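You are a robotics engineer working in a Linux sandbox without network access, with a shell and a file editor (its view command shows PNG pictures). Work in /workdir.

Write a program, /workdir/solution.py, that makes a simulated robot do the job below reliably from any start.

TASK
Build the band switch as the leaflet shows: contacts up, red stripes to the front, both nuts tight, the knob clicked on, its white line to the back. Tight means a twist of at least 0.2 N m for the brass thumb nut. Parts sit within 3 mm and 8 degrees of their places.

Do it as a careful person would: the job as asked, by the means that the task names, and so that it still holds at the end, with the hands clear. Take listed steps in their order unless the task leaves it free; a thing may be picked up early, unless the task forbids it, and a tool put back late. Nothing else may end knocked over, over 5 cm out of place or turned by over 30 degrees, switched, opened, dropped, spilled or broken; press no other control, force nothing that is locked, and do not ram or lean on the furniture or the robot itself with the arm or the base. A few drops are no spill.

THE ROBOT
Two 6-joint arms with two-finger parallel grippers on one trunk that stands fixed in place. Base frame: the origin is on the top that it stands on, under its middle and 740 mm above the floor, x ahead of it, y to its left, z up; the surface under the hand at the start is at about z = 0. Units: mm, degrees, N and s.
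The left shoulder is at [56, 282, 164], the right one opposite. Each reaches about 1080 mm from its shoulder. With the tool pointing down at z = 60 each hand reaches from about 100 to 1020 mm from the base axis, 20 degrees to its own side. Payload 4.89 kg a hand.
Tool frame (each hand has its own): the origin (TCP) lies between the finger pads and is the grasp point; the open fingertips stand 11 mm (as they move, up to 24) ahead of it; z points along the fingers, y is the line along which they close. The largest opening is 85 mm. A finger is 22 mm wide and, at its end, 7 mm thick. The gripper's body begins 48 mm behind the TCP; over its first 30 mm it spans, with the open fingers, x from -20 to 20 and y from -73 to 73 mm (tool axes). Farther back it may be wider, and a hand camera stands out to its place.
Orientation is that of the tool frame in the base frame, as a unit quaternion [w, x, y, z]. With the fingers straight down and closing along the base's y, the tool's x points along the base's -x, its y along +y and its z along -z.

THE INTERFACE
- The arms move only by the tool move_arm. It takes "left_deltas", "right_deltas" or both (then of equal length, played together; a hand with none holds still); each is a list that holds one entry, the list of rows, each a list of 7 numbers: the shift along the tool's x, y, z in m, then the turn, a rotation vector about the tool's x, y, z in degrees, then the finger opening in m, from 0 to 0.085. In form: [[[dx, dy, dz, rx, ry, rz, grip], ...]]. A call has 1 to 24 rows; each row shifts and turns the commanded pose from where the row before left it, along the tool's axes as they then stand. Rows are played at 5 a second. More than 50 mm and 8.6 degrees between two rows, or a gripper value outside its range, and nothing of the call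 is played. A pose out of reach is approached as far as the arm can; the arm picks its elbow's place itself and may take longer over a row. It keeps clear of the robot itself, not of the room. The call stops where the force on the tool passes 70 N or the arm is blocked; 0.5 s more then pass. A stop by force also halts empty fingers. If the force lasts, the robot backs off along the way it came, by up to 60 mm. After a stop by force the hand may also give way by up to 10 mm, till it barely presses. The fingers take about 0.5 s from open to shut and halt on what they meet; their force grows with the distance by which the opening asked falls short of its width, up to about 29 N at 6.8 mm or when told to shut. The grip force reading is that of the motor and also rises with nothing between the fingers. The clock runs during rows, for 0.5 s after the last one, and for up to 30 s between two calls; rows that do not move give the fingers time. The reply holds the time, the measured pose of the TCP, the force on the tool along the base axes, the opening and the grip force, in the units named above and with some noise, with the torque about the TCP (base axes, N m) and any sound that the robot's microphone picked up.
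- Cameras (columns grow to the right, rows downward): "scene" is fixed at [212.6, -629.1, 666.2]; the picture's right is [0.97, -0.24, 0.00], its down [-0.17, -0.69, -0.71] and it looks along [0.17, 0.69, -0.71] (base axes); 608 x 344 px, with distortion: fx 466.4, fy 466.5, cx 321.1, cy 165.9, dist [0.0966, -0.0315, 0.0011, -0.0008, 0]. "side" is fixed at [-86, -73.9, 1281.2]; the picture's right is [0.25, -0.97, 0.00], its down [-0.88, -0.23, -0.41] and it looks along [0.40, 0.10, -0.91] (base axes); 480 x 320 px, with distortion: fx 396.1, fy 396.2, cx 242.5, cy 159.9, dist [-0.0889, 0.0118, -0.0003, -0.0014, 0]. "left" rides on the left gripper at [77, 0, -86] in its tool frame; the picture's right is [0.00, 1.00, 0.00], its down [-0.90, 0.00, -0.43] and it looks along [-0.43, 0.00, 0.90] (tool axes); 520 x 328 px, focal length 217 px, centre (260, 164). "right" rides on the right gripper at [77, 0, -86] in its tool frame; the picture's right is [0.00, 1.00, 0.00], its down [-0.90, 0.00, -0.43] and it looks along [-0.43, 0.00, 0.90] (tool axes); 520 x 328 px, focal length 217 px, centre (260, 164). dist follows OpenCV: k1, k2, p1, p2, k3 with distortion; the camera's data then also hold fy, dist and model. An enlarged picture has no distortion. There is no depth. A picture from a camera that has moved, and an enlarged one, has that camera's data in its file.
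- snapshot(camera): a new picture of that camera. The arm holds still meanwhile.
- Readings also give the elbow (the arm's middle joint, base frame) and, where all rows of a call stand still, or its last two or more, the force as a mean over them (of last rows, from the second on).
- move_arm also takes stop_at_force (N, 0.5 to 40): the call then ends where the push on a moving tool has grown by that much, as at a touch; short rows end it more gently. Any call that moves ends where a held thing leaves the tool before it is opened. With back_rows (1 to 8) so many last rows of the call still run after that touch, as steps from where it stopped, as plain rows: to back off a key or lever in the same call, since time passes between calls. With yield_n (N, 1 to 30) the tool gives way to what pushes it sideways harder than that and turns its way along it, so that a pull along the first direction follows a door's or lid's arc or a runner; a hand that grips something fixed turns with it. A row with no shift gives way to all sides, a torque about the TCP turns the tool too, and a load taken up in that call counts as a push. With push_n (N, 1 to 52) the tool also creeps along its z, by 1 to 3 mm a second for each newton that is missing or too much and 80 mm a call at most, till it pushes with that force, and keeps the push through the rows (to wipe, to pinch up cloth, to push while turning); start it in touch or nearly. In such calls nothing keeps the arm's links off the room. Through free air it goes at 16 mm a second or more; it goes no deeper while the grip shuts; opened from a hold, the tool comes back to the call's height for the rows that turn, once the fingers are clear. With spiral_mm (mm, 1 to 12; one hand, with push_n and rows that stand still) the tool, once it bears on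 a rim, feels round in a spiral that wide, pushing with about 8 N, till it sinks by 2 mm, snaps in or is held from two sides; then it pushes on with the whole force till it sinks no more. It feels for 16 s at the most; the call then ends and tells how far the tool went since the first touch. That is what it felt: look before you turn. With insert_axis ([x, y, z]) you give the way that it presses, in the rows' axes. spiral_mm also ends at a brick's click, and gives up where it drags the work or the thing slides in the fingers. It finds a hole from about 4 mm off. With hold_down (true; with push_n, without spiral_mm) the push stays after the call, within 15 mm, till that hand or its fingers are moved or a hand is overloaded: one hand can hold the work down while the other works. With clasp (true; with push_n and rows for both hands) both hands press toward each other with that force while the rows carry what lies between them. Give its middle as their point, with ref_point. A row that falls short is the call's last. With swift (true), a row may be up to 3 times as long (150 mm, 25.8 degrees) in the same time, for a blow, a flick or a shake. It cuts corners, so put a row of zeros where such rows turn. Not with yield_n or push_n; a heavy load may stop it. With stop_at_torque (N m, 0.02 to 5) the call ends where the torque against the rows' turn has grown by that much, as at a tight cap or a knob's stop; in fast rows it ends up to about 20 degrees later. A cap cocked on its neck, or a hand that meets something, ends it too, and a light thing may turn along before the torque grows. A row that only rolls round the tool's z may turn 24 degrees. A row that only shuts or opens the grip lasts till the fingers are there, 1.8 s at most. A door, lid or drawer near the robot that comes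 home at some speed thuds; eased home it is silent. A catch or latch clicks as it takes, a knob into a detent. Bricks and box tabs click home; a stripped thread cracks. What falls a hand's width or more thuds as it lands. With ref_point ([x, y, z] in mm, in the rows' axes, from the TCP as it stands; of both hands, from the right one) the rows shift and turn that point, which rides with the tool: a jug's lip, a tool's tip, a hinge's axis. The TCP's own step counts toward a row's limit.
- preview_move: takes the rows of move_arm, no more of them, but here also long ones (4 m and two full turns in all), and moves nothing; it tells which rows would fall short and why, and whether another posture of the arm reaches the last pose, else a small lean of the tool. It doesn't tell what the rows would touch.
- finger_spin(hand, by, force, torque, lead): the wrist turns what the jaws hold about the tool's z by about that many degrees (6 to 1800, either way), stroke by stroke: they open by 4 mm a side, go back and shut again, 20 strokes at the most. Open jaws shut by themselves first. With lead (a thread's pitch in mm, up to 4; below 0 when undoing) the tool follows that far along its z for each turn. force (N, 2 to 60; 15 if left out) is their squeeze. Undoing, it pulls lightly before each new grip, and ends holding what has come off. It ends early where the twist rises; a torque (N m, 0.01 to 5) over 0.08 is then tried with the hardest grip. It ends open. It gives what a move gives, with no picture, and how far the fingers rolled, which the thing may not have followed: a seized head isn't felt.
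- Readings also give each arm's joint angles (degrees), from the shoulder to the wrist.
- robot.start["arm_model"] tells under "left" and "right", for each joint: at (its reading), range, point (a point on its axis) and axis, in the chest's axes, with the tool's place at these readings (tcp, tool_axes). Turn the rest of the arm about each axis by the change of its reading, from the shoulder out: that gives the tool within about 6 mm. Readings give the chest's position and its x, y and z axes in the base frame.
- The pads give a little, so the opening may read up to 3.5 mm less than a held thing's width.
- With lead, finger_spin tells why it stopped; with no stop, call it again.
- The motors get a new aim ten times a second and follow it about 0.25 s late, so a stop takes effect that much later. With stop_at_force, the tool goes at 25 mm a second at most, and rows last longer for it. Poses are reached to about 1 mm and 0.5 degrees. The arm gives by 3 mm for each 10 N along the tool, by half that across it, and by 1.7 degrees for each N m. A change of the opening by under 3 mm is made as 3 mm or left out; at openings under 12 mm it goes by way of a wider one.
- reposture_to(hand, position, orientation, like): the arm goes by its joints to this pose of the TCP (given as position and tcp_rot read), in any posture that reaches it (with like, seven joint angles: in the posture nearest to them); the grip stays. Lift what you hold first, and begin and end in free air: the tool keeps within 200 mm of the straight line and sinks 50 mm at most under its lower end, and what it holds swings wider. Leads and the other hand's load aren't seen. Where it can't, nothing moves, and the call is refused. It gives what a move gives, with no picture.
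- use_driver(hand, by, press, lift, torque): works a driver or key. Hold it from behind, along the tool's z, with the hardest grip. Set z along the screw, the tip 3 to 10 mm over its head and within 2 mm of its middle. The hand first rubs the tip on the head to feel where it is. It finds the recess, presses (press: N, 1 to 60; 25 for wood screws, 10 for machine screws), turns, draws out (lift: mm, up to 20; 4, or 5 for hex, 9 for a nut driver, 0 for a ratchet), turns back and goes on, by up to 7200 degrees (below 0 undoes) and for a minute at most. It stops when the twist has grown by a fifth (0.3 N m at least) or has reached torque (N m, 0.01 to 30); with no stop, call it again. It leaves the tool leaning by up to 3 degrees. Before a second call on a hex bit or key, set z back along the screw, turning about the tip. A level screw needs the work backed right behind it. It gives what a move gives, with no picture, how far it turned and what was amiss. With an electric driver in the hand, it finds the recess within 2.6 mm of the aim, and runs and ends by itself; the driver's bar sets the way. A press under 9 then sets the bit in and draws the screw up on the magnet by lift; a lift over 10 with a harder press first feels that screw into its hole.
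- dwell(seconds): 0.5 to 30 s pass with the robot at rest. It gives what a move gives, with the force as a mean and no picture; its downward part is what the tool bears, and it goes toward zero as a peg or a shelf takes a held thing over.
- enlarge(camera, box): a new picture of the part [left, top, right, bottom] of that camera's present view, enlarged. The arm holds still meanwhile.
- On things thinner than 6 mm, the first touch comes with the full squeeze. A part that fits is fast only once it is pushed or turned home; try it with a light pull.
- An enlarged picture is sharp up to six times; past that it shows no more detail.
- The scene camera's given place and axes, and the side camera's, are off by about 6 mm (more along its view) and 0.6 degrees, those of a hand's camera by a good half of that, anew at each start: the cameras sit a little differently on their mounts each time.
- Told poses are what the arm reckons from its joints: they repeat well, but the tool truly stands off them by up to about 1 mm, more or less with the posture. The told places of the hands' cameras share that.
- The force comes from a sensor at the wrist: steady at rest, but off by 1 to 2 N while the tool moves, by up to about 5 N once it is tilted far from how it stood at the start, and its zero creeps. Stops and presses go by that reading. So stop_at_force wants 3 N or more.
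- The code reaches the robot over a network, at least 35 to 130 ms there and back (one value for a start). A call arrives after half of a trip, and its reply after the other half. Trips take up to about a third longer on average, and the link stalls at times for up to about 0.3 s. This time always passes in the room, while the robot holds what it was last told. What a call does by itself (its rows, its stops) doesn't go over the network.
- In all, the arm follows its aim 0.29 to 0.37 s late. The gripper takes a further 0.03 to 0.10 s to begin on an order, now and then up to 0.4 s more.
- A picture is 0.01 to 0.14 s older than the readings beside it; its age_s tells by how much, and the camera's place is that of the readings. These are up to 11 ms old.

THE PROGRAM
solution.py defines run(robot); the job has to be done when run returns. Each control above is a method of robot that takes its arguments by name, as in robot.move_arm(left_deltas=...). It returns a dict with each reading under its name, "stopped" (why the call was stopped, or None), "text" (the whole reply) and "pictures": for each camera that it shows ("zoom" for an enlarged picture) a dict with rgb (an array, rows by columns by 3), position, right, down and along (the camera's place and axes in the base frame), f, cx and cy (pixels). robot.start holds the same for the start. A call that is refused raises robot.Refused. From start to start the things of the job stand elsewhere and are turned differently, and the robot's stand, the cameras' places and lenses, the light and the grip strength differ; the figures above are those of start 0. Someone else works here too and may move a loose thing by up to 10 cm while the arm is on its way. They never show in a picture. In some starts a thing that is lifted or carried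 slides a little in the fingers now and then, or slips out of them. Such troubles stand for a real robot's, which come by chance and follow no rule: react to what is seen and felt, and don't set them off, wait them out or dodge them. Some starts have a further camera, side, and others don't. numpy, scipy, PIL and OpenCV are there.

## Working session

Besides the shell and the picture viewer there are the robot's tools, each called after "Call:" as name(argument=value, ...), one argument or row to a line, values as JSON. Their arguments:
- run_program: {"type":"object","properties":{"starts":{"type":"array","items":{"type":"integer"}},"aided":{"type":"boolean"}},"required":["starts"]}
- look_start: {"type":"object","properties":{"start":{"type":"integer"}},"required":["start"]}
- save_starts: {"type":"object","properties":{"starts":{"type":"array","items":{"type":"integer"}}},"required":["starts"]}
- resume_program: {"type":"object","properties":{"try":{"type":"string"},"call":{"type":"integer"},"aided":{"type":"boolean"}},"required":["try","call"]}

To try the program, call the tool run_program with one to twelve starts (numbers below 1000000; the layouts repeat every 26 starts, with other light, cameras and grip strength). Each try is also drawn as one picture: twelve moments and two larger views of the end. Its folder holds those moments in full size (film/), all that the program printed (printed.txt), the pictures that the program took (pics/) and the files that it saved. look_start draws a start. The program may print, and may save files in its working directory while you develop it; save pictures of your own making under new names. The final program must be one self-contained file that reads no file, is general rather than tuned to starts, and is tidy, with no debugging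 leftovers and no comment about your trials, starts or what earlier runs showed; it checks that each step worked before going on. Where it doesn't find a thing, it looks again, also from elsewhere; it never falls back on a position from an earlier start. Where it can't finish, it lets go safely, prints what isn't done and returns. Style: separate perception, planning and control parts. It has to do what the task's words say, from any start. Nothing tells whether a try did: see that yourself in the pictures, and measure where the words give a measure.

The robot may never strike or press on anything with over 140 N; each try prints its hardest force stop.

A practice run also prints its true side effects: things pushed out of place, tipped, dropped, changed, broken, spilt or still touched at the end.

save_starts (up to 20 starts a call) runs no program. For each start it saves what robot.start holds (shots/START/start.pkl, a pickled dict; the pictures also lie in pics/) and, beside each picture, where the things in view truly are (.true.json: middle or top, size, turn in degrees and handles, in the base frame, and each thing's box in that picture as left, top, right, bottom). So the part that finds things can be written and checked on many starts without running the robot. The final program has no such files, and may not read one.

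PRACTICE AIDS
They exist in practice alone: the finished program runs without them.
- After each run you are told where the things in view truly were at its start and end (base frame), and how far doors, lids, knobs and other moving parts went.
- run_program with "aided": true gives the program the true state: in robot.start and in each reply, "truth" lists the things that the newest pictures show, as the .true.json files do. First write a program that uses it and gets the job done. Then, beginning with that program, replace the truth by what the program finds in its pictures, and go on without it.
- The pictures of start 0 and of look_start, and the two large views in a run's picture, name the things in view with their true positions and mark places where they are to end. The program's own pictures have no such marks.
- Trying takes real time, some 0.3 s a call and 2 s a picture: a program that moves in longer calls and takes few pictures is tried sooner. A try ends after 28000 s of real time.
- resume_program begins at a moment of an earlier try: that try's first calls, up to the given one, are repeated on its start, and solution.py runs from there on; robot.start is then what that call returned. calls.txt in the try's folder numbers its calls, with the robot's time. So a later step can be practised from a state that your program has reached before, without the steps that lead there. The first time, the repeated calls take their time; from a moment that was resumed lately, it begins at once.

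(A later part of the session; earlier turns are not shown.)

View /tmp/end036.png

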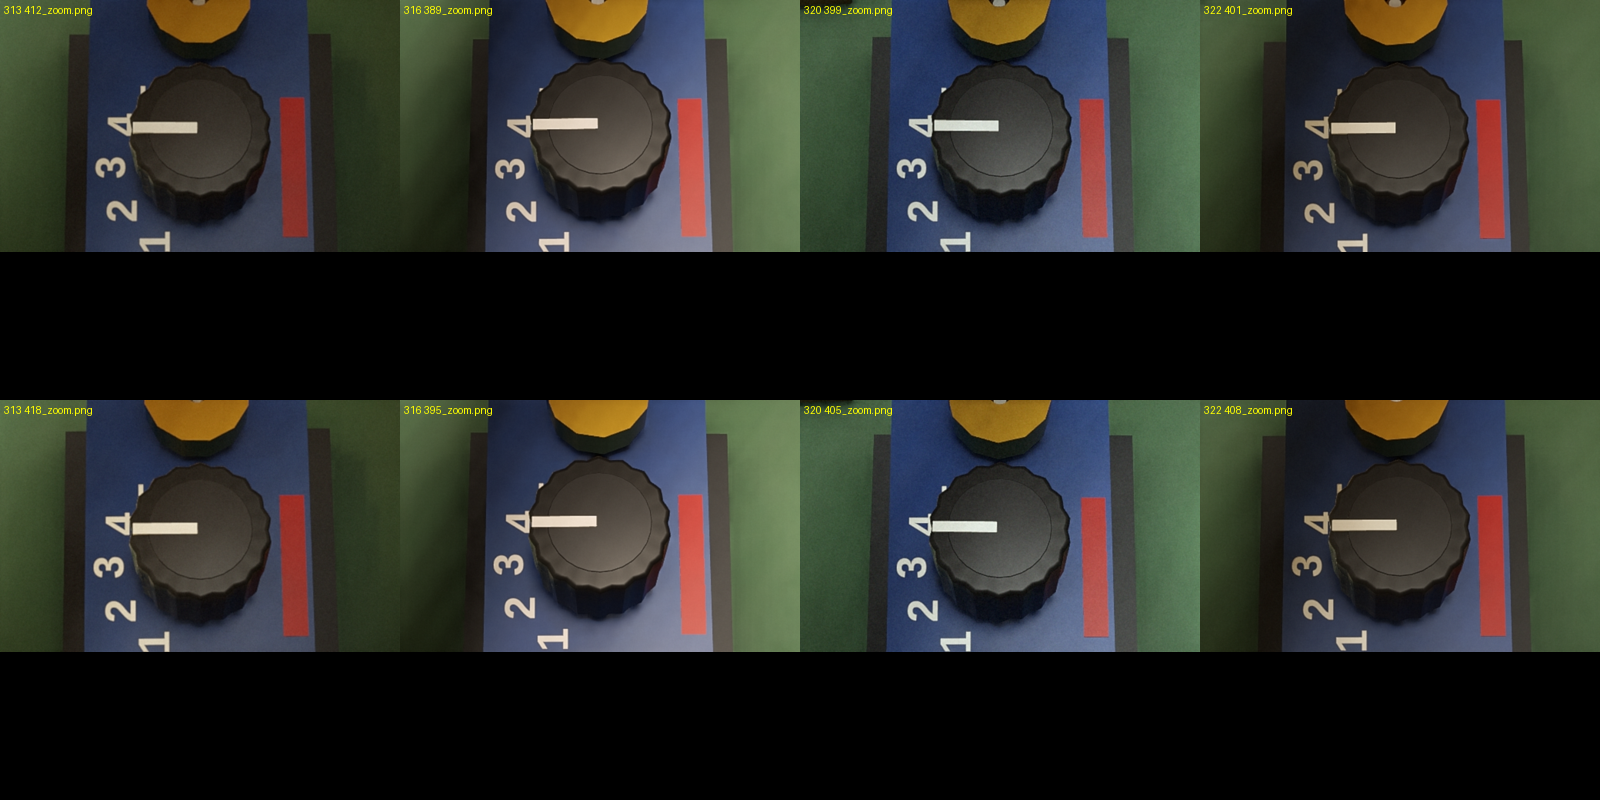

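Call:
run_program(
  starts=[323,324,325,326,327,328,329,330,331,332,333,334],
)

```text
start 323: the program ran to its end; ended at 836 s after 356 calls; force stops 0; side effects: none; picture: runs/037_start323/film.png
truly, at the start (base frame, mm): white wafer middle [260.0, 268.0, 21.0], turned -69.0 degrees; brown wafer middle [177.0, 236.0, 21.0], turned -69.0 degrees; blue dial plate middle [342.0, 299.0, 20.0], turned -69.0 degrees; long white spacer middle [479.0, -148.0, 18.0], turned -121.0 degrees; short brass spacer middle [453.0, -191.0, 15.0], turned -121.0 degrees; long white spacer middle [427.0, -233.0, 18.0], turned -121.0 degrees; long white spacer middle [432.0, -119.0, 18.0], turned -121.0 degrees; short brass spacer middle [406.0, -162.0, 15.0], turned -121.0 degrees; long white spacer middle [380.0, -205.0, 18.0], turned -121.0 degrees; brass thumb nut middle [389.0, -16.0, 7.0], turned -55.0 degrees; brass thumb nut middle [279.0, -117.0, 7.0], turned -101.0 degrees; pointer knob middle [306.0, -248.0, 11.0], turned -109.0 degrees; switch part carton middle [670.0, 520.0, 35.0], turned -85.0 degrees; leaflet middle [634.0, 50.0, 133.0], turned -90.0 degrees; peg board middle [430.0, -176.0, 9.0], turned -121.0 degrees
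truly, at the end (base frame, mm): white wafer middle [301.0, 49.0, 30.0], turned -89.0 degrees; brown wafer middle [301.0, 50.0, 55.0], turned -90.0 degrees; blue dial plate middle [301.0, 50.0, 79.0], turned -89.0 degrees; long white spacer middle [300.0, 10.0, 43.0], turned -119.0 degrees; short brass spacer middle [300.0, 10.0, 21.0], turned -107.0 degrees; long white spacer middle [301.0, 11.0, 68.0], turned -120.0 degrees; brass thumb nut middle [300.0, 10.0, 87.0], turned -106.0 degrees; brass thumb nut middle [300.0, 90.0, 87.0], turned 162.0 degrees; pointer knob middle [300.0, 50.0, 98.0], turned -90.0 degrees; peg board middle [430.0, -176.0, 9.0], turned -121.0 degrees
The band switch is built.

start 324: the program ran to its end; ended at 908 s after 361 calls; force stops 0; side effects: none; picture: runs/037_start324/film.png
truly, at the start (base frame, mm): white wafer middle [252.0, 244.0, 21.0], turned -108.0 degrees; brown wafer middle [169.0, 272.0, 21.0], turned -108.0 degrees; blue dial plate middle [336.0, 217.0, 20.0], turned -108.0 degrees; long white spacer middle [424.0, -145.0, 18.0], turned -62.0 degrees; short brass spacer middle [447.0, -189.0, 15.0], turned -62.0 degrees; long white spacer middle [471.0, -233.0, 18.0], turned -62.0 degrees; long white spacer middle [375.0, -171.0, 18.0], turned -62.0 degrees; short brass spacer middle [399.0, -215.0, 15.0], turned -62.0 degrees; long white spacer middle [423.0, -259.0, 18.0], turned -62.0 degrees; brass thumb nut middle [192.0, -96.0, 7.0], turned -85.0 degrees; brass thumb nut middle [301.0, -101.0, 7.0], turned -77.0 degrees; pointer knob middle [304.0, -231.0, 11.0], turned -126.0 degrees; leaflet middle [629.0, 116.0, 133.0], turned -91.0 degrees; peg board middle [423.0, -202.0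, 9.0], turned -62.0 degrees; switch part carton middle [670.0, 520.0, 35.0], turned -85.0 degrees; switch frame middle [300.0, 50.0, 55.0], turned -90.0 degrees
truly, at the end (base frame, mm): white wafer middle [300.0, 49.0, 30.0], turned -89.0 degrees; brown wafer middle [300.0, 50.0, 55.0], turned -90.0 degrees; blue dial plate middle [300.0, 50.0, 79.0], turned -90.0 degrees; long white spacer middle [300.0, 10.0, 43.0], turned -67.0 degrees; short brass spacer middle [300.0, 10.0, 21.0], turned -69.0 degrees; long white spacer middle [300.0, 10.0, 68.0], turned -65.0 degrees; brass thumb nut middle [300.0, 90.0, 87.0], turned -139.0 degrees; brass thumb nut middle [300.0, 10.0, 87.0], turned -120.0 degrees; pointer knob middle [300.0, 50.0, 98.0], turned -90.0 degrees; peg board middle [423.0, -202.0, 9.0], turned -61.0 degrees; leaflet middle [629.0, 116.0, 133.0], turned -91.0 degrees
The band switch is built.

start 325: the program ran to its end; ended at 871 s after 356 calls; force stops 0; side effects: none; picture: runs/037_start325/film.png
truly, at the start (base frame, mm): white wafer middle [350.0, 234.0, 21.0], turned -76.0 degrees; brown wafer middle [264.0, 213.0, 21.0], turned -76.0 degrees; blue dial plate middle [435.0, 255.0, 20.0], turned -76.0 degrees; long white spacer middle [480.0, -71.0, 18.0], turned -89.0 degrees; short brass spacer middle [481.0, -121.0, 15.0], turned -89.0 degrees; long white spacer middle [481.0, -171.0, 18.0], turned -89.0 degrees; long white spacer middle [425.0, -72.0, 18.0], turned -89.0 degrees; short brass spacer middle [426.0, -122.0, 15.0], turned -89.0 degrees; long white spacer middle [426.0, -172.0, 18.0], turned -89.0 degrees; brass thumb nut middle [183.0, -43.0, 7.0], turned -68.0 degrees; brass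 thumb nut middle [234.0, -122.0, 7.0], turned -86.0 degrees; pointer knob middle [205.0, -215.0, 11.0], turned -76.0 degrees; peg board middle [453.0, -122.0, 9.0], turned -89.0 degrees; leaflet middle [634.0, 50.0, 133.0], turned -90.0 degrees; wafer rest middle [350.0, 234.0, 9.0], turned -76.0 degrees; switch part carton middle [670.0, 520.0, 35.0], turned -85.0 degrees
truly, at the end (base frame, mm): white wafer middle [300.0, 49.0, 30.0], turned -90.0 degrees; brown wafer middle [301.0, 50.0, 55.0], turned -89.0 degrees; blue dial plate middle [301.0, 50.0, 79.0], turned -90.0 degrees; long white spacer middle [301.0, 10.0, 43.0], turned -89.0 degrees; short brass spacer middle [300.0, 9.0, 21.0], turned -90.0 degrees; long white spacer middle [301.0, 10.0, 68.0], turned -88.0 degrees; brass thumb nut middle [300.0, 10.0, 87.0], turned -130.0 degrees; brass thumb nut middle [300.0, 90.0, 87.0], turned -154.0 degrees; pointer knob middle [300.0, 50.0, 98.0], turned -92.0 degrees; peg board middle [454.0, -122.0, 9.0], turned -91.0 degrees
The band switch is built.

start 326: the program ran to its end; ended at 876 s after 365 calls; force stops 0; side effects: none; picture: runs/037_start326/film.png
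truly, at the start (base frame, mm): white wafer middle [267.0, 228.0, 21.0], turned -84.0 degrees; brown wafer middle [179.0, 219.0, 21.0], turned -84.0 degrees; blue dial plate middle [354.0, 237.0, 20.0], turned -84.0 degrees; long white spacer middle [448.0, -144.0, 18.0], turned -84.0 degrees; short brass spacer middle [453.0, -194.0, 15.0], turned -84.0 degrees; long white spacer middle [459.0, -244.0, 18.0], turned -84.0 degrees; long white spacer middle [393.0, -150.0, 18.0], turned -84.0 degrees; short brass spacer middle [399.0, -200.0, 15.0], turned -84.0 degrees; long white spacer middle [404.0, -250.0, 18.0], turned -84.0 degrees; brass thumb nut middle [192.0, -69.0, 7.0], turned -53.0 degrees; brass thumb nut middle [291.0, -135.0, 7.0], turned -121.0 degrees; pointer knob middle [265.0, -247.0, 11.0], turned -94.0 degrees; leaflet middle [627.0, 52.0, 133.0], turned -91.0 degrees; switch frame middle [300.0, 50.0, 55.0], turned -90.0 degrees; wafer rest middle [267.0, 228.0, 9.0], turned -84.0 degrees; peg board middle [426.0, -197.0, 9.0], turned -84.0 degrees
truly, at the end (base frame, mm): white wafer middle [300.0, 50.0, 30.0], turned -90.0 degrees; brown wafer middle [300.0, 50.0, 55.0], turned -91.0 degrees; blue dial plate middle [300.0, 50.0, 79.0], turned -91.0 degrees; long white spacer middle [299.0, 10.0, 68.0], turned -83.0 degrees; short brass spacer middle [300.0, 10.0, 21.0], turned -83.0 degrees; long white spacer middle [299.0, 10.0, 43.0], turned -83.0 degrees; long white spacer middle [300.0, 90.0, 68.0], turned -79.0 degrees; brass thumb nut middle [300.0, 90.0, 87.0], turned -108.0 degrees; brass thumb nut middle [300.0, 10.0, 87.0], turned 173.0 degrees; pointer knob middle [300.0, 50.0, 98.0], turned -90.0 degrees; peg board middle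 [426.0, -197.0, 9.0], turned -84.0 degrees
The band switch is built.

start 327: the program ran to its end; ended at 898 s after 356 calls; force stops 0; side effects: none; picture: runs/037_start327/film.png
truly, at the start (base frame, mm): white wafer middle [256.0, 299.0, 21.0], turned -102.0 degrees; brown wafer middle [170.0, 317.0, 21.0], turned -102.0 degrees; blue dial plate middle [342.0, 281.0, 20.0], turned -102.0 degrees; long white spacer middle [441.0, -112.0, 18.0], turned -84.0 degrees; short brass spacer middle [446.0, -162.0, 15.0], turned -84.0 degrees; long white spacer middle [452.0, -212.0, 18.0], turned -84.0 degrees; long white spacer middle [386.0, -118.0, 18.0], turned -84.0 degrees; short brass spacer middle [392.0, -168.0, 15.0], turned -84.0 degrees; long white spacer middle [397.0, -218.0, 18.0], turned -84.0 degrees; brass thumb nut middle [297.0, -89.0, 7.0], turned -61.0 degrees; brass thumb nut middle [393.0, -36.0, 7.0], turned -94.0 degrees; pointer knob middle [258.0, -193.0, 11.0], turned -101.0 degrees; leaflet middle [626.0, 42.0, 133.0], turned -89.0 degrees; peg board middle [419.0, -165.0, 9.0], turned -84.0 degrees; switch part carton middle [670.0, 520.0, 35.0], turned -85.0 degrees; switch frame middle [300.0, 50.0, 55.0], turned -90.0 degrees
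truly, at the end (base frame, mm): white wafer middle [300.0, 49.0, 30.0], turned -90.0 degrees; brown wafer middle [300.0, 49.0, 55.0], turned -90.0 degrees; blue dial plate middle [300.0, 49.0, 79.0], turned -90.0 degrees; long white spacer middle [300.0, 89.0, 43.0], turned -83.0 degrees; short brass spacer middle [300.0, 10.0, 21.0], turned -63.0 degrees; long white spacer middle [300.0, 10.0, 43.0], turned -83.0 degrees; long white spacer middle [300.0, 10.0, 68.0], turned -83.0 degrees; short brass spacer middle [299.0, 90.0, 21.0], turned -63.0 degrees; long white spacer middle [300.0, 90.0, 68.0], turned -83.0 degrees; brass thumb nut middle [300.0, 90.0, 87.0], turned -29.0 degrees; brass thumb nut middle [300.0, 10.0, 87.0], turned -152.0 degrees; pointer knob middle [300.0, 50.0, 98.0], turned -89.0 degrees; peg board middle [419.0, -165.0, 9.0], turned -84.0 degrees
The band switch is built.

start 328: the program ran to its end; ended at 881 s after 357 calls; force stops 0; side effects: none; picture: runs/037_start328/film.png
truly, at the start (base frame, mm): white wafer middle [277.0, 241.0, 21.0], turned -95.0 degrees; brown wafer middle [189.0, 249.0, 21.0], turned -95.0 degrees; blue dial plate middle [364.0, 233.0, 20.0], turned -95.0 degrees; long white spacer middle [492.0, -72.0, 18.0], turned -88.0 degrees; short brass spacer middle [494.0, -122.0, 15.0], turned -88.0 degrees; long white spacer middle [496.0, -172.0, 18.0], turned -88.0 degrees; long white spacer middle [437.0, -74.0, 18.0], turned -88.0 degrees; short brass spacer middle [439.0, -124.0, 15.0], turned -88.0 degrees; long white spacer middle [441.0, -174.0, 18.0], turned -88.0 degrees; brass thumb nut middle [197.0, -101.0, 7.0], turned -90.0 degrees; brass thumb nut middle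 [181.0, -41.0, 7.0], turned -57.0 degrees; pointer knob middle [225.0, -151.0, 11.0], turned -67.0 degrees; peg board middle [466.0, -123.0, 9.0], turned -88.0 degrees; leaflet middle [634.0, 50.0, 133.0], turned -90.0 degrees; switch frame middle [300.0, 50.0, 55.0], turned -90.0 degrees; switch part carton middle [670.0, 520.0, 35.0], turned -85.0 degrees
truly, at the end (base frame, mm): white wafer middle [300.0, 50.0, 30.0], turned -90.0 degrees; brown wafer middle [300.0, 50.0, 55.0], turned -90.0 degrees; blue dial plate middle [300.0, 50.0, 79.0], turned -90.0 degrees; long white spacer middle [300.0, 10.0, 68.0], turned -60.0 degrees; short brass spacer middle [300.0, 90.0, 21.0], turned -113.0 degrees; long white spacer middle [300.0, 89.0, 68.0], turned -153.0 degrees; long white spacer middle [300.0, 89.0, 43.0], turned -87.0 degrees; short brass spacer middle [300.0, 9.0, 21.0], turned -87.0 degrees; long white spacer middle [300.0, 10.0, 43.0], turned -88.0 degrees; brass thumb nut middle [300.0, 90.0, 87.0], turned -140.0 degrees; brass thumb nut middle [300.0, 10.0, 87.0], turned -121.0 degrees; pointer knob middle [300.0, 50.0, 98.0], turned -90.0 degrees; peg board middle [466.0, -124.0, 9.0], turned -88.0 degrees
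The band switch is built.

start 329: the program ran to its end; ended at 883 s after 364 calls; force stops 0; side effects: none; picture: runs/037_start329/film.png
truly, at the start (base frame, mm): white wafer middle [320.0, 285.0, 21.0], turned -98.0 degrees; brown wafer middle [233.0, 298.0, 21.0], turned -98.0 degrees; blue dial plate middle [407.0, 272.0, 20.0], turned -98.0 degrees; long white spacer middle [447.0, -89.0, 18.0], turned -94.0 degrees; short brass spacer middle [444.0, -138.0, 15.0], turned -94.0 degrees; long white spacer middle [441.0, -188.0, 18.0], turned -94.0 degrees; long white spacer middle [392.0, -85.0, 18.0], turned -94.0 degrees; short brass spacer middle [389.0, -135.0, 15.0], turned -94.0 degrees; long white spacer middle [386.0, -185.0, 18.0], turned -94.0 degrees; brass thumb nut middle [430.0, 24.0, 7.0], turned -94.0 degrees; brass thumb nut middle [297.0, -133.0, 7.0], turned -120.0 degrees; pointer knob middle [314.0, -224.0, 11.0], turned -104.0 degrees; leaflet middle [624.0, 59.0, 133.0], turned -90.0 degrees; peg board middle [417.0, -137.0, 9.0], turned -94.0 degrees; wafer rest middle [320.0, 285.0, 9.0], turned -98.0 degrees; switch part carton middle [670.0, 520.0, 35.0], turned -85.0 degrees
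truly, at the end (base frame, mm): white wafer middle [300.0, 50.0, 30.0], turned -89.0 degrees; brown wafer middle [300.0, 49.0, 55.0], turned -90.0 degrees; blue dial plate middle [300.0, 50.0, 79.0], turned -89.0 degrees; long white spacer middle [301.0, 10.0, 43.0], turned -94.0 degrees; short brass spacer middle [300.0, 90.0, 21.0], turned -97.0 degrees; long white spacer middle [300.0, 89.0, 68.0], turned -93.0 degrees; long white spacer middle [300.0, 89.0, 43.0], turned -94.0 degrees; short brass spacer middle [300.0, 10.0, 21.0], turned -94.0 degrees; long white spacer middle [301.0, 10.0, 68.0], turned -94.0 degrees; brass thumb nut middle [300.0, 10.0, 87.0], turned -154.0 degrees; brass thumb nut middle [300.0, 90.0, 87.0], turned -124.0 degrees; pointer knob middle [300.0, 50.0, 98.0], turned -91.0 degrees; peg board middle [417.0, -137.0, 9.0], turned -94.0 degrees
The band switch is built.

start 330: the program ran to its end; ended at 925 s after 355 calls; force stops 0; side effects: none; picture: runs/037_start330/film.png
truly, at the start (base frame, mm): white wafer middle [321.0, 265.0, 21.0], turned -84.0 degrees; brown wafer middle [234.0, 256.0, 21.0], turned -84.0 degrees; blue dial plate middle [409.0, 273.0, 20.0], turned -84.0 degrees; long white spacer middle [489.0, -138.0, 18.0], turned -106.0 degrees; short brass spacer middle [475.0, -186.0, 15.0], turned -106.0 degrees; long white spacer middle [461.0, -234.0, 18.0], turned -106.0 degrees; long white spacer middle [437.0, -123.0, 18.0], turned -106.0 degrees; short brass spacer middle [422.0, -171.0, 15.0], turned -106.0 degrees; long white spacer middle [408.0, -219.0, 18.0], turned -106.0 degrees; brass thumb nut middle [274.0, -98.0, 7.0], turned -74.0 degrees; brass thumb nut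 middle [388.0, -24.0, 7.0], turned -122.0 degrees; pointer knob middle [278.0, -233.0, 11.0], turned -126.0 degrees; leaflet middle [634.0, 50.0, 133.0], turned -90.0 degrees; peg board middle [449.0, -179.0, 9.0], turned -106.0 degrees; switch part carton middle [670.0, 520.0, 35.0], turned -85.0 degrees; wafer rest middle [321.0, 265.0, 9.0], turned -84.0 degrees
truly, at the end (base frame, mm): white wafer middle [300.0, 49.0, 30.0], turned -90.0 degrees; brown wafer middle [301.0, 50.0, 55.0], turned -90.0 degrees; blue dial plate middle [301.0, 50.0, 79.0], turned -90.0 degrees; long white spacer middle [300.0, 89.0, 68.0], turned -136.0 degrees; short brass spacer middle [301.0, 9.0, 21.0], turned -109.0 degrees; long white spacer middle [301.0, 10.0, 43.0], turned -109.0 degrees; long white spacer middle [300.0, 90.0, 43.0], turned -111.0 degrees; short brass spacer middle [300.0, 89.0, 21.0], turned -110.0 degrees; long white spacer middle [301.0, 10.0, 68.0], turned -112.0 degrees; brass thumb nut middle [300.0, 90.0, 87.0], turned 177.0 degrees; brass thumb nut middle [300.0, 10.0, 87.0], turned -164.0 degrees; pointer knob middle [300.0, 50.0, 98.0], turned -91.0 degrees; peg board middle [448.0, -179.0, 9.0], turned -106.0 degrees
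The band switch is built.

start 331: the program ran to its end; ended at 873 s after 353 calls; force stops 0; side effects: none; picture: runs/037_start331/film.png
truly, at the start (base frame, mm): white wafer middle [279.0, 207.0, 21.0], turned -69.0 degrees; brown wafer middle [196.0, 176.0, 21.0], turned -69.0 degrees; blue dial plate middle [361.0, 239.0, 20.0], turned -69.0 degrees; long white spacer middle [449.0, -80.0, 18.0], turned -97.0 degrees; short brass spacer middle [443.0, -130.0, 15.0], turned -97.0 degrees; long white spacer middle [437.0, -179.0, 18.0], turned -97.0 degrees; long white spacer middle [394.0, -73.0, 18.0], turned -97.0 degrees; short brass spacer middle [388.0, -123.0, 15.0], turned -97.0 degrees; long white spacer middle [382.0, -173.0, 18.0], turned -97.0 degrees; brass thumb nut middle [433.0, -13.0, 7.0], turned -55.0 degrees; brass thumb nut middle [318.0, -181.0, 7.0], turned -98.0 degrees; pointer knob middle [393.0, -255.0, 11.0], turned -53.0 degrees; switch part carton middle [670.0, 470.0, 35.0], turned -85.0 degrees; leaflet middle [634.0, 0.0, 133.0], turned -90.0 degrees; peg board middle [416.0, -126.0, 9.0], turned -97.0 degrees; wafer rest middle [279.0, 207.0, 9.0], turned -69.0 degrees
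truly, at the end (base frame, mm): white wafer middle [300.0, 0.0, 30.0], turned -89.0 degrees; brown wafer middle [301.0, -1.0, 55.0], turned -90.0 degrees; blue dial plate middle [301.0, -1.0, 79.0], turned -90.0 degrees; long white spacer middle [301.0, -40.0, 43.0], turned -98.0 degrees; short brass spacer middle [301.0, -40.0, 21.0], turned -97.0 degrees; long white spacer middle [300.0, 39.0, 43.0], turned -125.0 degrees; long white spacer middle [301.0, -40.0, 68.0], turned -98.0 degrees; short brass spacer middle [300.0, 39.0, 21.0], turned -80.0 degrees; long white spacer middle [300.0, 39.0, 68.0], turned -81.0 degrees; brass thumb nut middle [301.0, -40.0, 87.0], turned -105.0 degrees; brass thumb nut middle [300.0, 40.0, 87.0], turned -104.0 degrees; pointer knob middle [300.0, 0.0, 98.0], turned -90.0 degrees; peg board middle [416.0, -126.0, 9.0], turned -97.0 degrees
The band switch is built.

start 332: the program ran to its end; ended at 870 s after 351 calls; force stops 0; side effects: none; picture: runs/037_start332/film.png
truly, at the start (base frame, mm): white wafer middle [301.0, 287.0, 21.0], turned -60.0 degrees; brown wafer middle [225.0, 243.0, 21.0], turned -60.0 degrees; blue dial plate middle [377.0, 331.0, 20.0], turned -60.0 degrees; long white spacer middle [440.0, -115.0, 18.0], turned -70.0 degrees; short brass spacer middle [457.0, -162.0, 15.0], turned -70.0 degrees; long white spacer middle [474.0, -209.0, 18.0], turned -70.0 degrees; long white spacer middle [389.0, -134.0, 18.0], turned -70.0 degrees; short brass spacer middle [406.0, -181.0, 15.0], turned -70.0 degrees; long white spacer middle [422.0, -228.0, 18.0], turned -70.0 degrees; brass thumb nut middle [423.0, 42.0, 7.0], turned -92.0 degrees; brass thumb nut middle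 [312.0, -137.0, 7.0], turned -80.0 degrees; pointer knob middle [251.0, -131.0, 11.0], turned -97.0 degrees; leaflet middle [629.0, 52.0, 133.0], turned -90.0 degrees; switch part carton middle [670.0, 520.0, 35.0], turned -85.0 degrees; peg board middle [431.0, -172.0, 9.0], turned -70.0 degrees; wafer rest middle [301.0, 287.0, 9.0], turned -60.0 degrees
truly, at the end (base frame, mm): white wafer middle [300.0, 50.0, 30.0], turned -90.0 degrees; brown wafer middle [300.0, 51.0, 55.0], turned -90.0 degrees; blue dial plate middle [300.0, 51.0, 79.0], turned -89.0 degrees; long white spacer middle [299.0, 90.0, 43.0], turned -69.0 degrees; short brass spacer middle [300.0, 10.0, 21.0], turned -68.0 degrees; long white spacer middle [300.0, 10.0, 43.0], turned -68.0 degrees; long white spacer middle [300.0, 90.0, 68.0], turned -70.0 degrees; short brass spacer middle [300.0, 90.0, 21.0], turned -69.0 degrees; long white spacer middle [300.0, 11.0, 68.0], turned -69.0 degrees; brass thumb nut middle [300.0, 10.0, 87.0], turned -142.0 degrees; brass thumb nut middle [300.0, 90.0, 87.0], turned -87.0 degrees; pointer knob middle [300.0, 50.0, 98.0], turned -90.0 degrees; peg board middle [431.0, -172.0, 9.0], turned -70.0 degrees
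The band switch is built.

start 333: the program ran to its end; ended at 888 s after 361 calls; force stops 0; side effects: none; picture: runs/037_start333/film.png
truly, at the start (base frame, mm): white wafer middle [366.0, 256.0, 21.0], turned -112.0 degrees; brown wafer middle [284.0, 289.0, 21.0], turned -112.0 degrees; blue dial plate middle [448.0, 224.0, 20.0], turned -112.0 degrees; long white spacer middle [462.0, -81.0, 18.0], turned -98.0 degrees; short brass spacer middle [455.0, -131.0, 15.0], turned -98.0 degrees; long white spacer middle [448.0, -180.0, 18.0], turned -98.0 degrees; long white spacer middle [408.0, -74.0, 18.0], turned -98.0 degrees; short brass spacer middle [401.0, -123.0, 15.0], turned -98.0 degrees; long white spacer middle [394.0, -173.0, 18.0], turned -98.0 degrees; brass thumb nut middle [251.0, -121.0, 7.0], turned -108.0 degrees; brass thumb nut middle [300.0, -103.0, 7.0], turned -82.0 degrees; pointer knob middle [194.0, -223.0, 11.0], turned -56.0 degrees; peg board middle [428.0, -127.0, 9.0], turned -98.0 degrees; switch part carton middle [670.0, 520.0, 35.0], turned -85.0 degrees; leaflet middle [625.0, 52.0, 133.0], turned -89.0 degrees; wafer rest middle [366.0, 256.0, 9.0], turned -112.0 degrees
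truly, at the end (base frame, mm): white wafer middle [300.0, 49.0, 30.0], turned -90.0 degrees; brown wafer middle [300.0, 50.0, 55.0], turned -89.0 degrees; blue dial plate middle [300.0, 50.0, 79.0], turned -90.0 degrees; long white spacer middle [299.0, 90.0, 43.0], turned -98.0 degrees; short brass spacer middle [300.0, 10.0, 21.0], turned -99.0 degrees; long white spacer middle [300.0, 10.0, 43.0], turned -98.0 degrees; long white spacer middle [299.0, 90.0, 68.0], turned -97.0 degrees; short brass spacer middle [300.0, 89.0, 21.0], turned -99.0 degrees; long white spacer middle [301.0, 10.0, 68.0], turned -97.0 degrees; brass thumb nut middle [300.0, 90.0, 87.0], turned 171.0 degrees; brass thumb nut middle [300.0, 10.0, 87.0], turned -69.0 degrees; pointer knob middle [300.0, 50.0, 98.0], turned -90.0 degrees; peg board middle [428.0, -127.0, 9.0], turned -98.0 degrees
The band switch is built.

start 334: the program ran to its end; ended at 894 s after 363 calls; force stops 0; side effects: none; picture: runs/037_start334/film.png
truly, at the start (base frame, mm): white wafer middle [306.0, 308.0, 21.0], turned -87.0 degrees; brown wafer middle [218.0, 304.0, 21.0], turned -87.0 degrees; blue dial plate middle [393.0, 312.0, 20.0], turned -87.0 degrees; long white spacer middle [443.0, -94.0, 18.0], turned -92.0 degrees; short brass spacer middle [441.0, -144.0, 15.0], turned -92.0 degrees; long white spacer middle [440.0, -194.0, 18.0], turned -92.0 degrees; long white spacer middle [388.0, -92.0, 18.0], turned -92.0 degrees; short brass spacer middle [386.0, -142.0, 15.0], turned -92.0 degrees; long white spacer middle [385.0, -192.0, 18.0], turned -92.0 degrees; brass thumb nut middle [387.0, 24.0, 7.0], turned -80.0 degrees; brass thumb nut middle [198.0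, -140.0, 7.0], turned -100.0 degrees; pointer knob middle [204.0, -83.0, 11.0], turned -81.0 degrees; leaflet middle [629.0, 50.0, 133.0], turned -90.0 degrees; peg board middle [414.0, -143.0, 9.0], turned -92.0 degrees; switch part carton middle [670.0, 520.0, 35.0], turned -85.0 degrees; wafer rest middle [306.0, 308.0, 9.0], turned -87.0 degrees
truly, at the end (base frame, mm): white wafer middle [300.0, 50.0, 30.0], turned -90.0 degrees; brown wafer middle [301.0, 50.0, 55.0], turned -90.0 degrees; blue dial plate middle [300.0, 50.0, 79.0], turned -89.0 degrees; long white spacer middle [301.0, 10.0, 43.0], turned -92.0 degrees; long white spacer middle [301.0, 10.0, 68.0], turned -91.0 degrees; short brass spacer middle [300.0, 10.0, 21.0], turned -92.0 degrees; long white spacer middle [300.0, 90.0, 43.0], turned -92.0 degrees; brass thumb nut middle [300.0, 10.0, 87.0], turned -147.0 degrees; brass thumb nut middle [300.0, 90.0, 87.0], turned -167.0 degrees; pointer knob middle [300.0, 50.0, 98.0], turned -91.0 degrees; peg board middle [414.0, -143.0, 9.0], turned -92.0 degrees
The band switch is built.
```

```bash
cd /workdir && python3 -c "
from PIL import Image, ImageDraw
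import glob
ss=list(range(323,335))
W=Image.new('RGB',(4*400,3*256))
for i,s in enumerate(ss):
    f=sorted(glob.glob(f'runs/037_start{s}/pics/*_zoom.png'))[-1]
    im=Image.open(f).convert('RGB'); im.thumbnail((400,256))
    ImageDraw.Draw(im).text((4,4),f'{s}',fill=(255,255,0))
    W.paste(im,((i%4)*400,(i//4)*256))
W.save('/tmp/end037.png')
"; cat runs/037_start*/printed.txt | sort | uniq -c; for s in $(seq 323 334); do cmp -s solution.py runs/037_start$s/solution.py && echo -n "same "; done; echo; for d in runs/036_start* runs/037_start*; do echo -n "$d "; awk '{print $4}' $d/calls.txt | sort | uniq -c | tr '\n' ' ' | tr -s ' '; echo; done
```

```text
     12 The band switch is built.
same same same same same same same same same same same same 
runs/036_start307  79 enlarge 8 finger_spin 220 move_arm 42 preview_move 
runs/036_start312  79 enlarge 8 finger_spin 233 move_arm 41 preview_move 
runs/036_start313  79 enlarge 8 finger_spin 242 move_arm 43 preview_move 
runs/036_start314  79 enlarge 8 finger_spin 234 move_arm 39 preview_move 
runs/036_start315  79 enlarge 8 finger_spin 233 move_arm 39 preview_move 
runs/036_start316  79 enlarge 8 finger_spin 224 move_arm 40 preview_move 
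runs/036_start317  79 enlarge 8 finger_spin 230 move_arm 40 preview_move 
runs/036_start318  79 enlarge 8 finger_spin 229 move_arm 55 preview_move 
runs/036_start319  80 enlarge 8 finger_spin 235 move_arm 39 preview_move 
runs/036_start320  79 enlarge 8 finger_spin 237 move_arm 39 preview_move 
runs/036_start321  79 enlarge 8 finger_spin 231 move_arm 40 preview_move 
runs/036_start322  80 enlarge 8 finger_spin 234 move_arm 41 preview_move 
runs/037_start323  79 enlarge 8 finger_spin 230 move_arm 39 preview_move 
runs/037_start324  79 enlarge 8 finger_spin 234 move_arm 40 preview_move 
runs/037_start325  79 enlarge 8 finger_spin 226 move_arm 43 preview_move 
runs/037_start326  79 enlarge 8 finger_spin 234 move_arm 44 preview_move 
runs/037_start327  79 enlarge 8 finger_spin 230 move_arm 39 preview_move 
runs/037_start328  79 enlarge 8 finger_spin 229 move_arm 41 preview_move 
runs/037_start329  80 enlarge 8 finger_spin 237 move_arm 39 preview_move 
runs/037_start330  79 enlarge 8 finger_spin 229 move_arm 39 preview_move 
runs/037_start331  79 enlarge 8 finger_spin 227 move_arm 39 preview_move 
runs/037_start332  79 enlarge 8 finger_spin 224 move_arm 40 preview_move 
runs/037_start333  79 enlarge 8 finger_spin 231 move_arm 43 preview_move 
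runs/037_start334  79 enlarge 8 finger_spin 234 move_arm 42 preview_move 
```

View /tmp/end037.png

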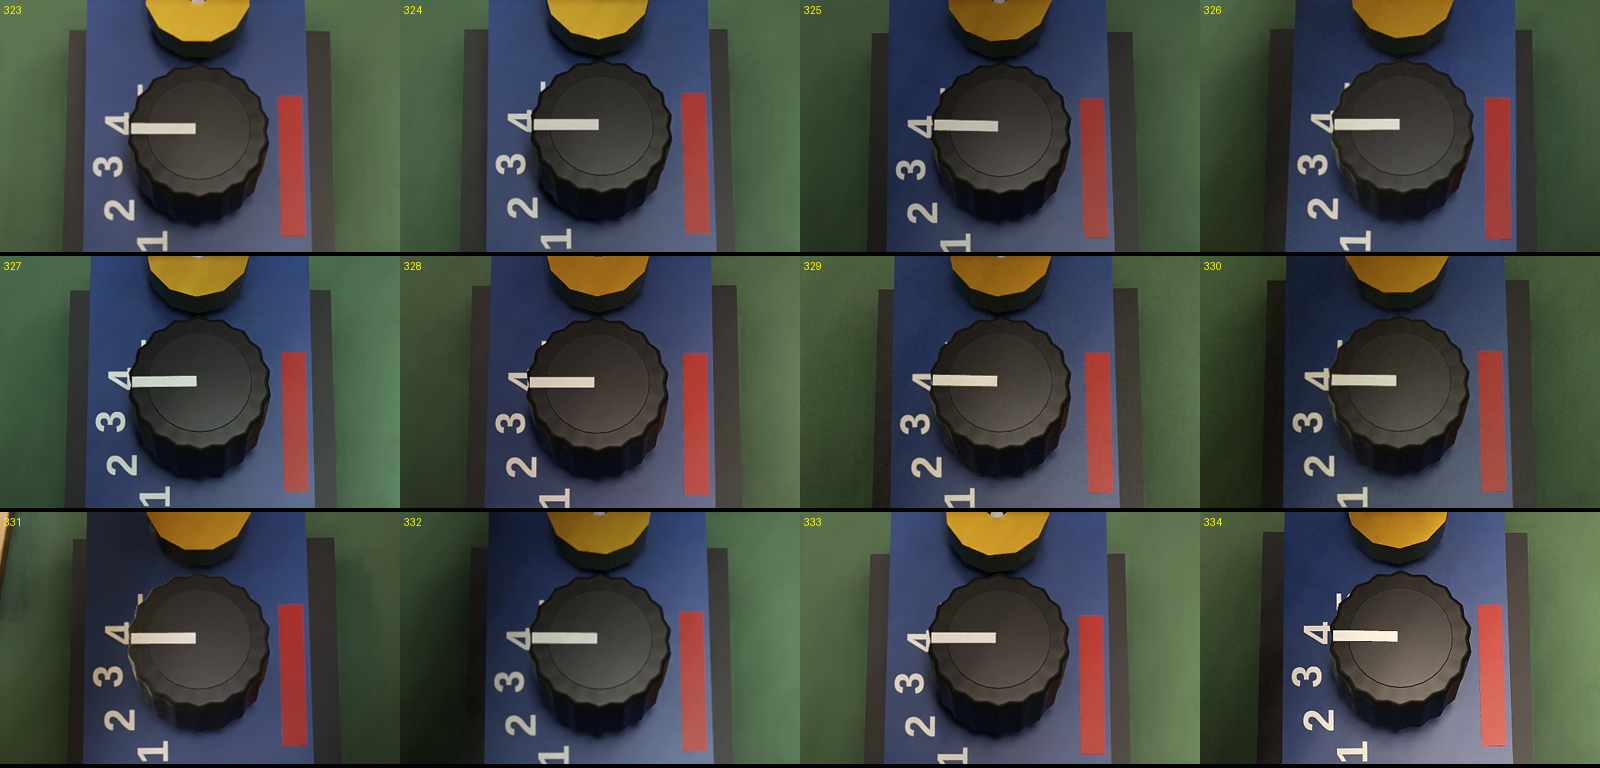

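View /workdir/runs/037_start324/film.png

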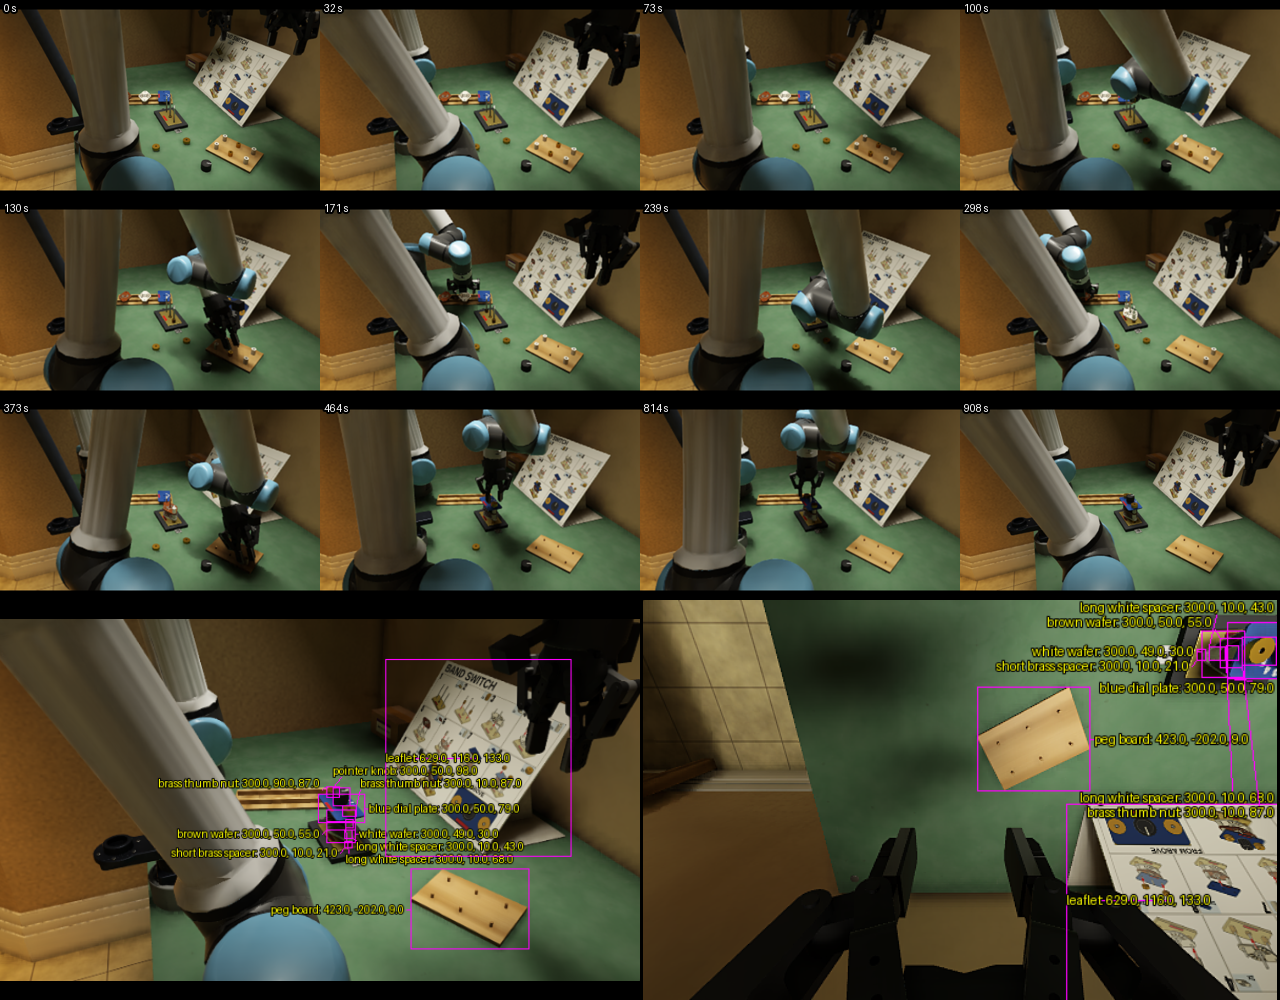

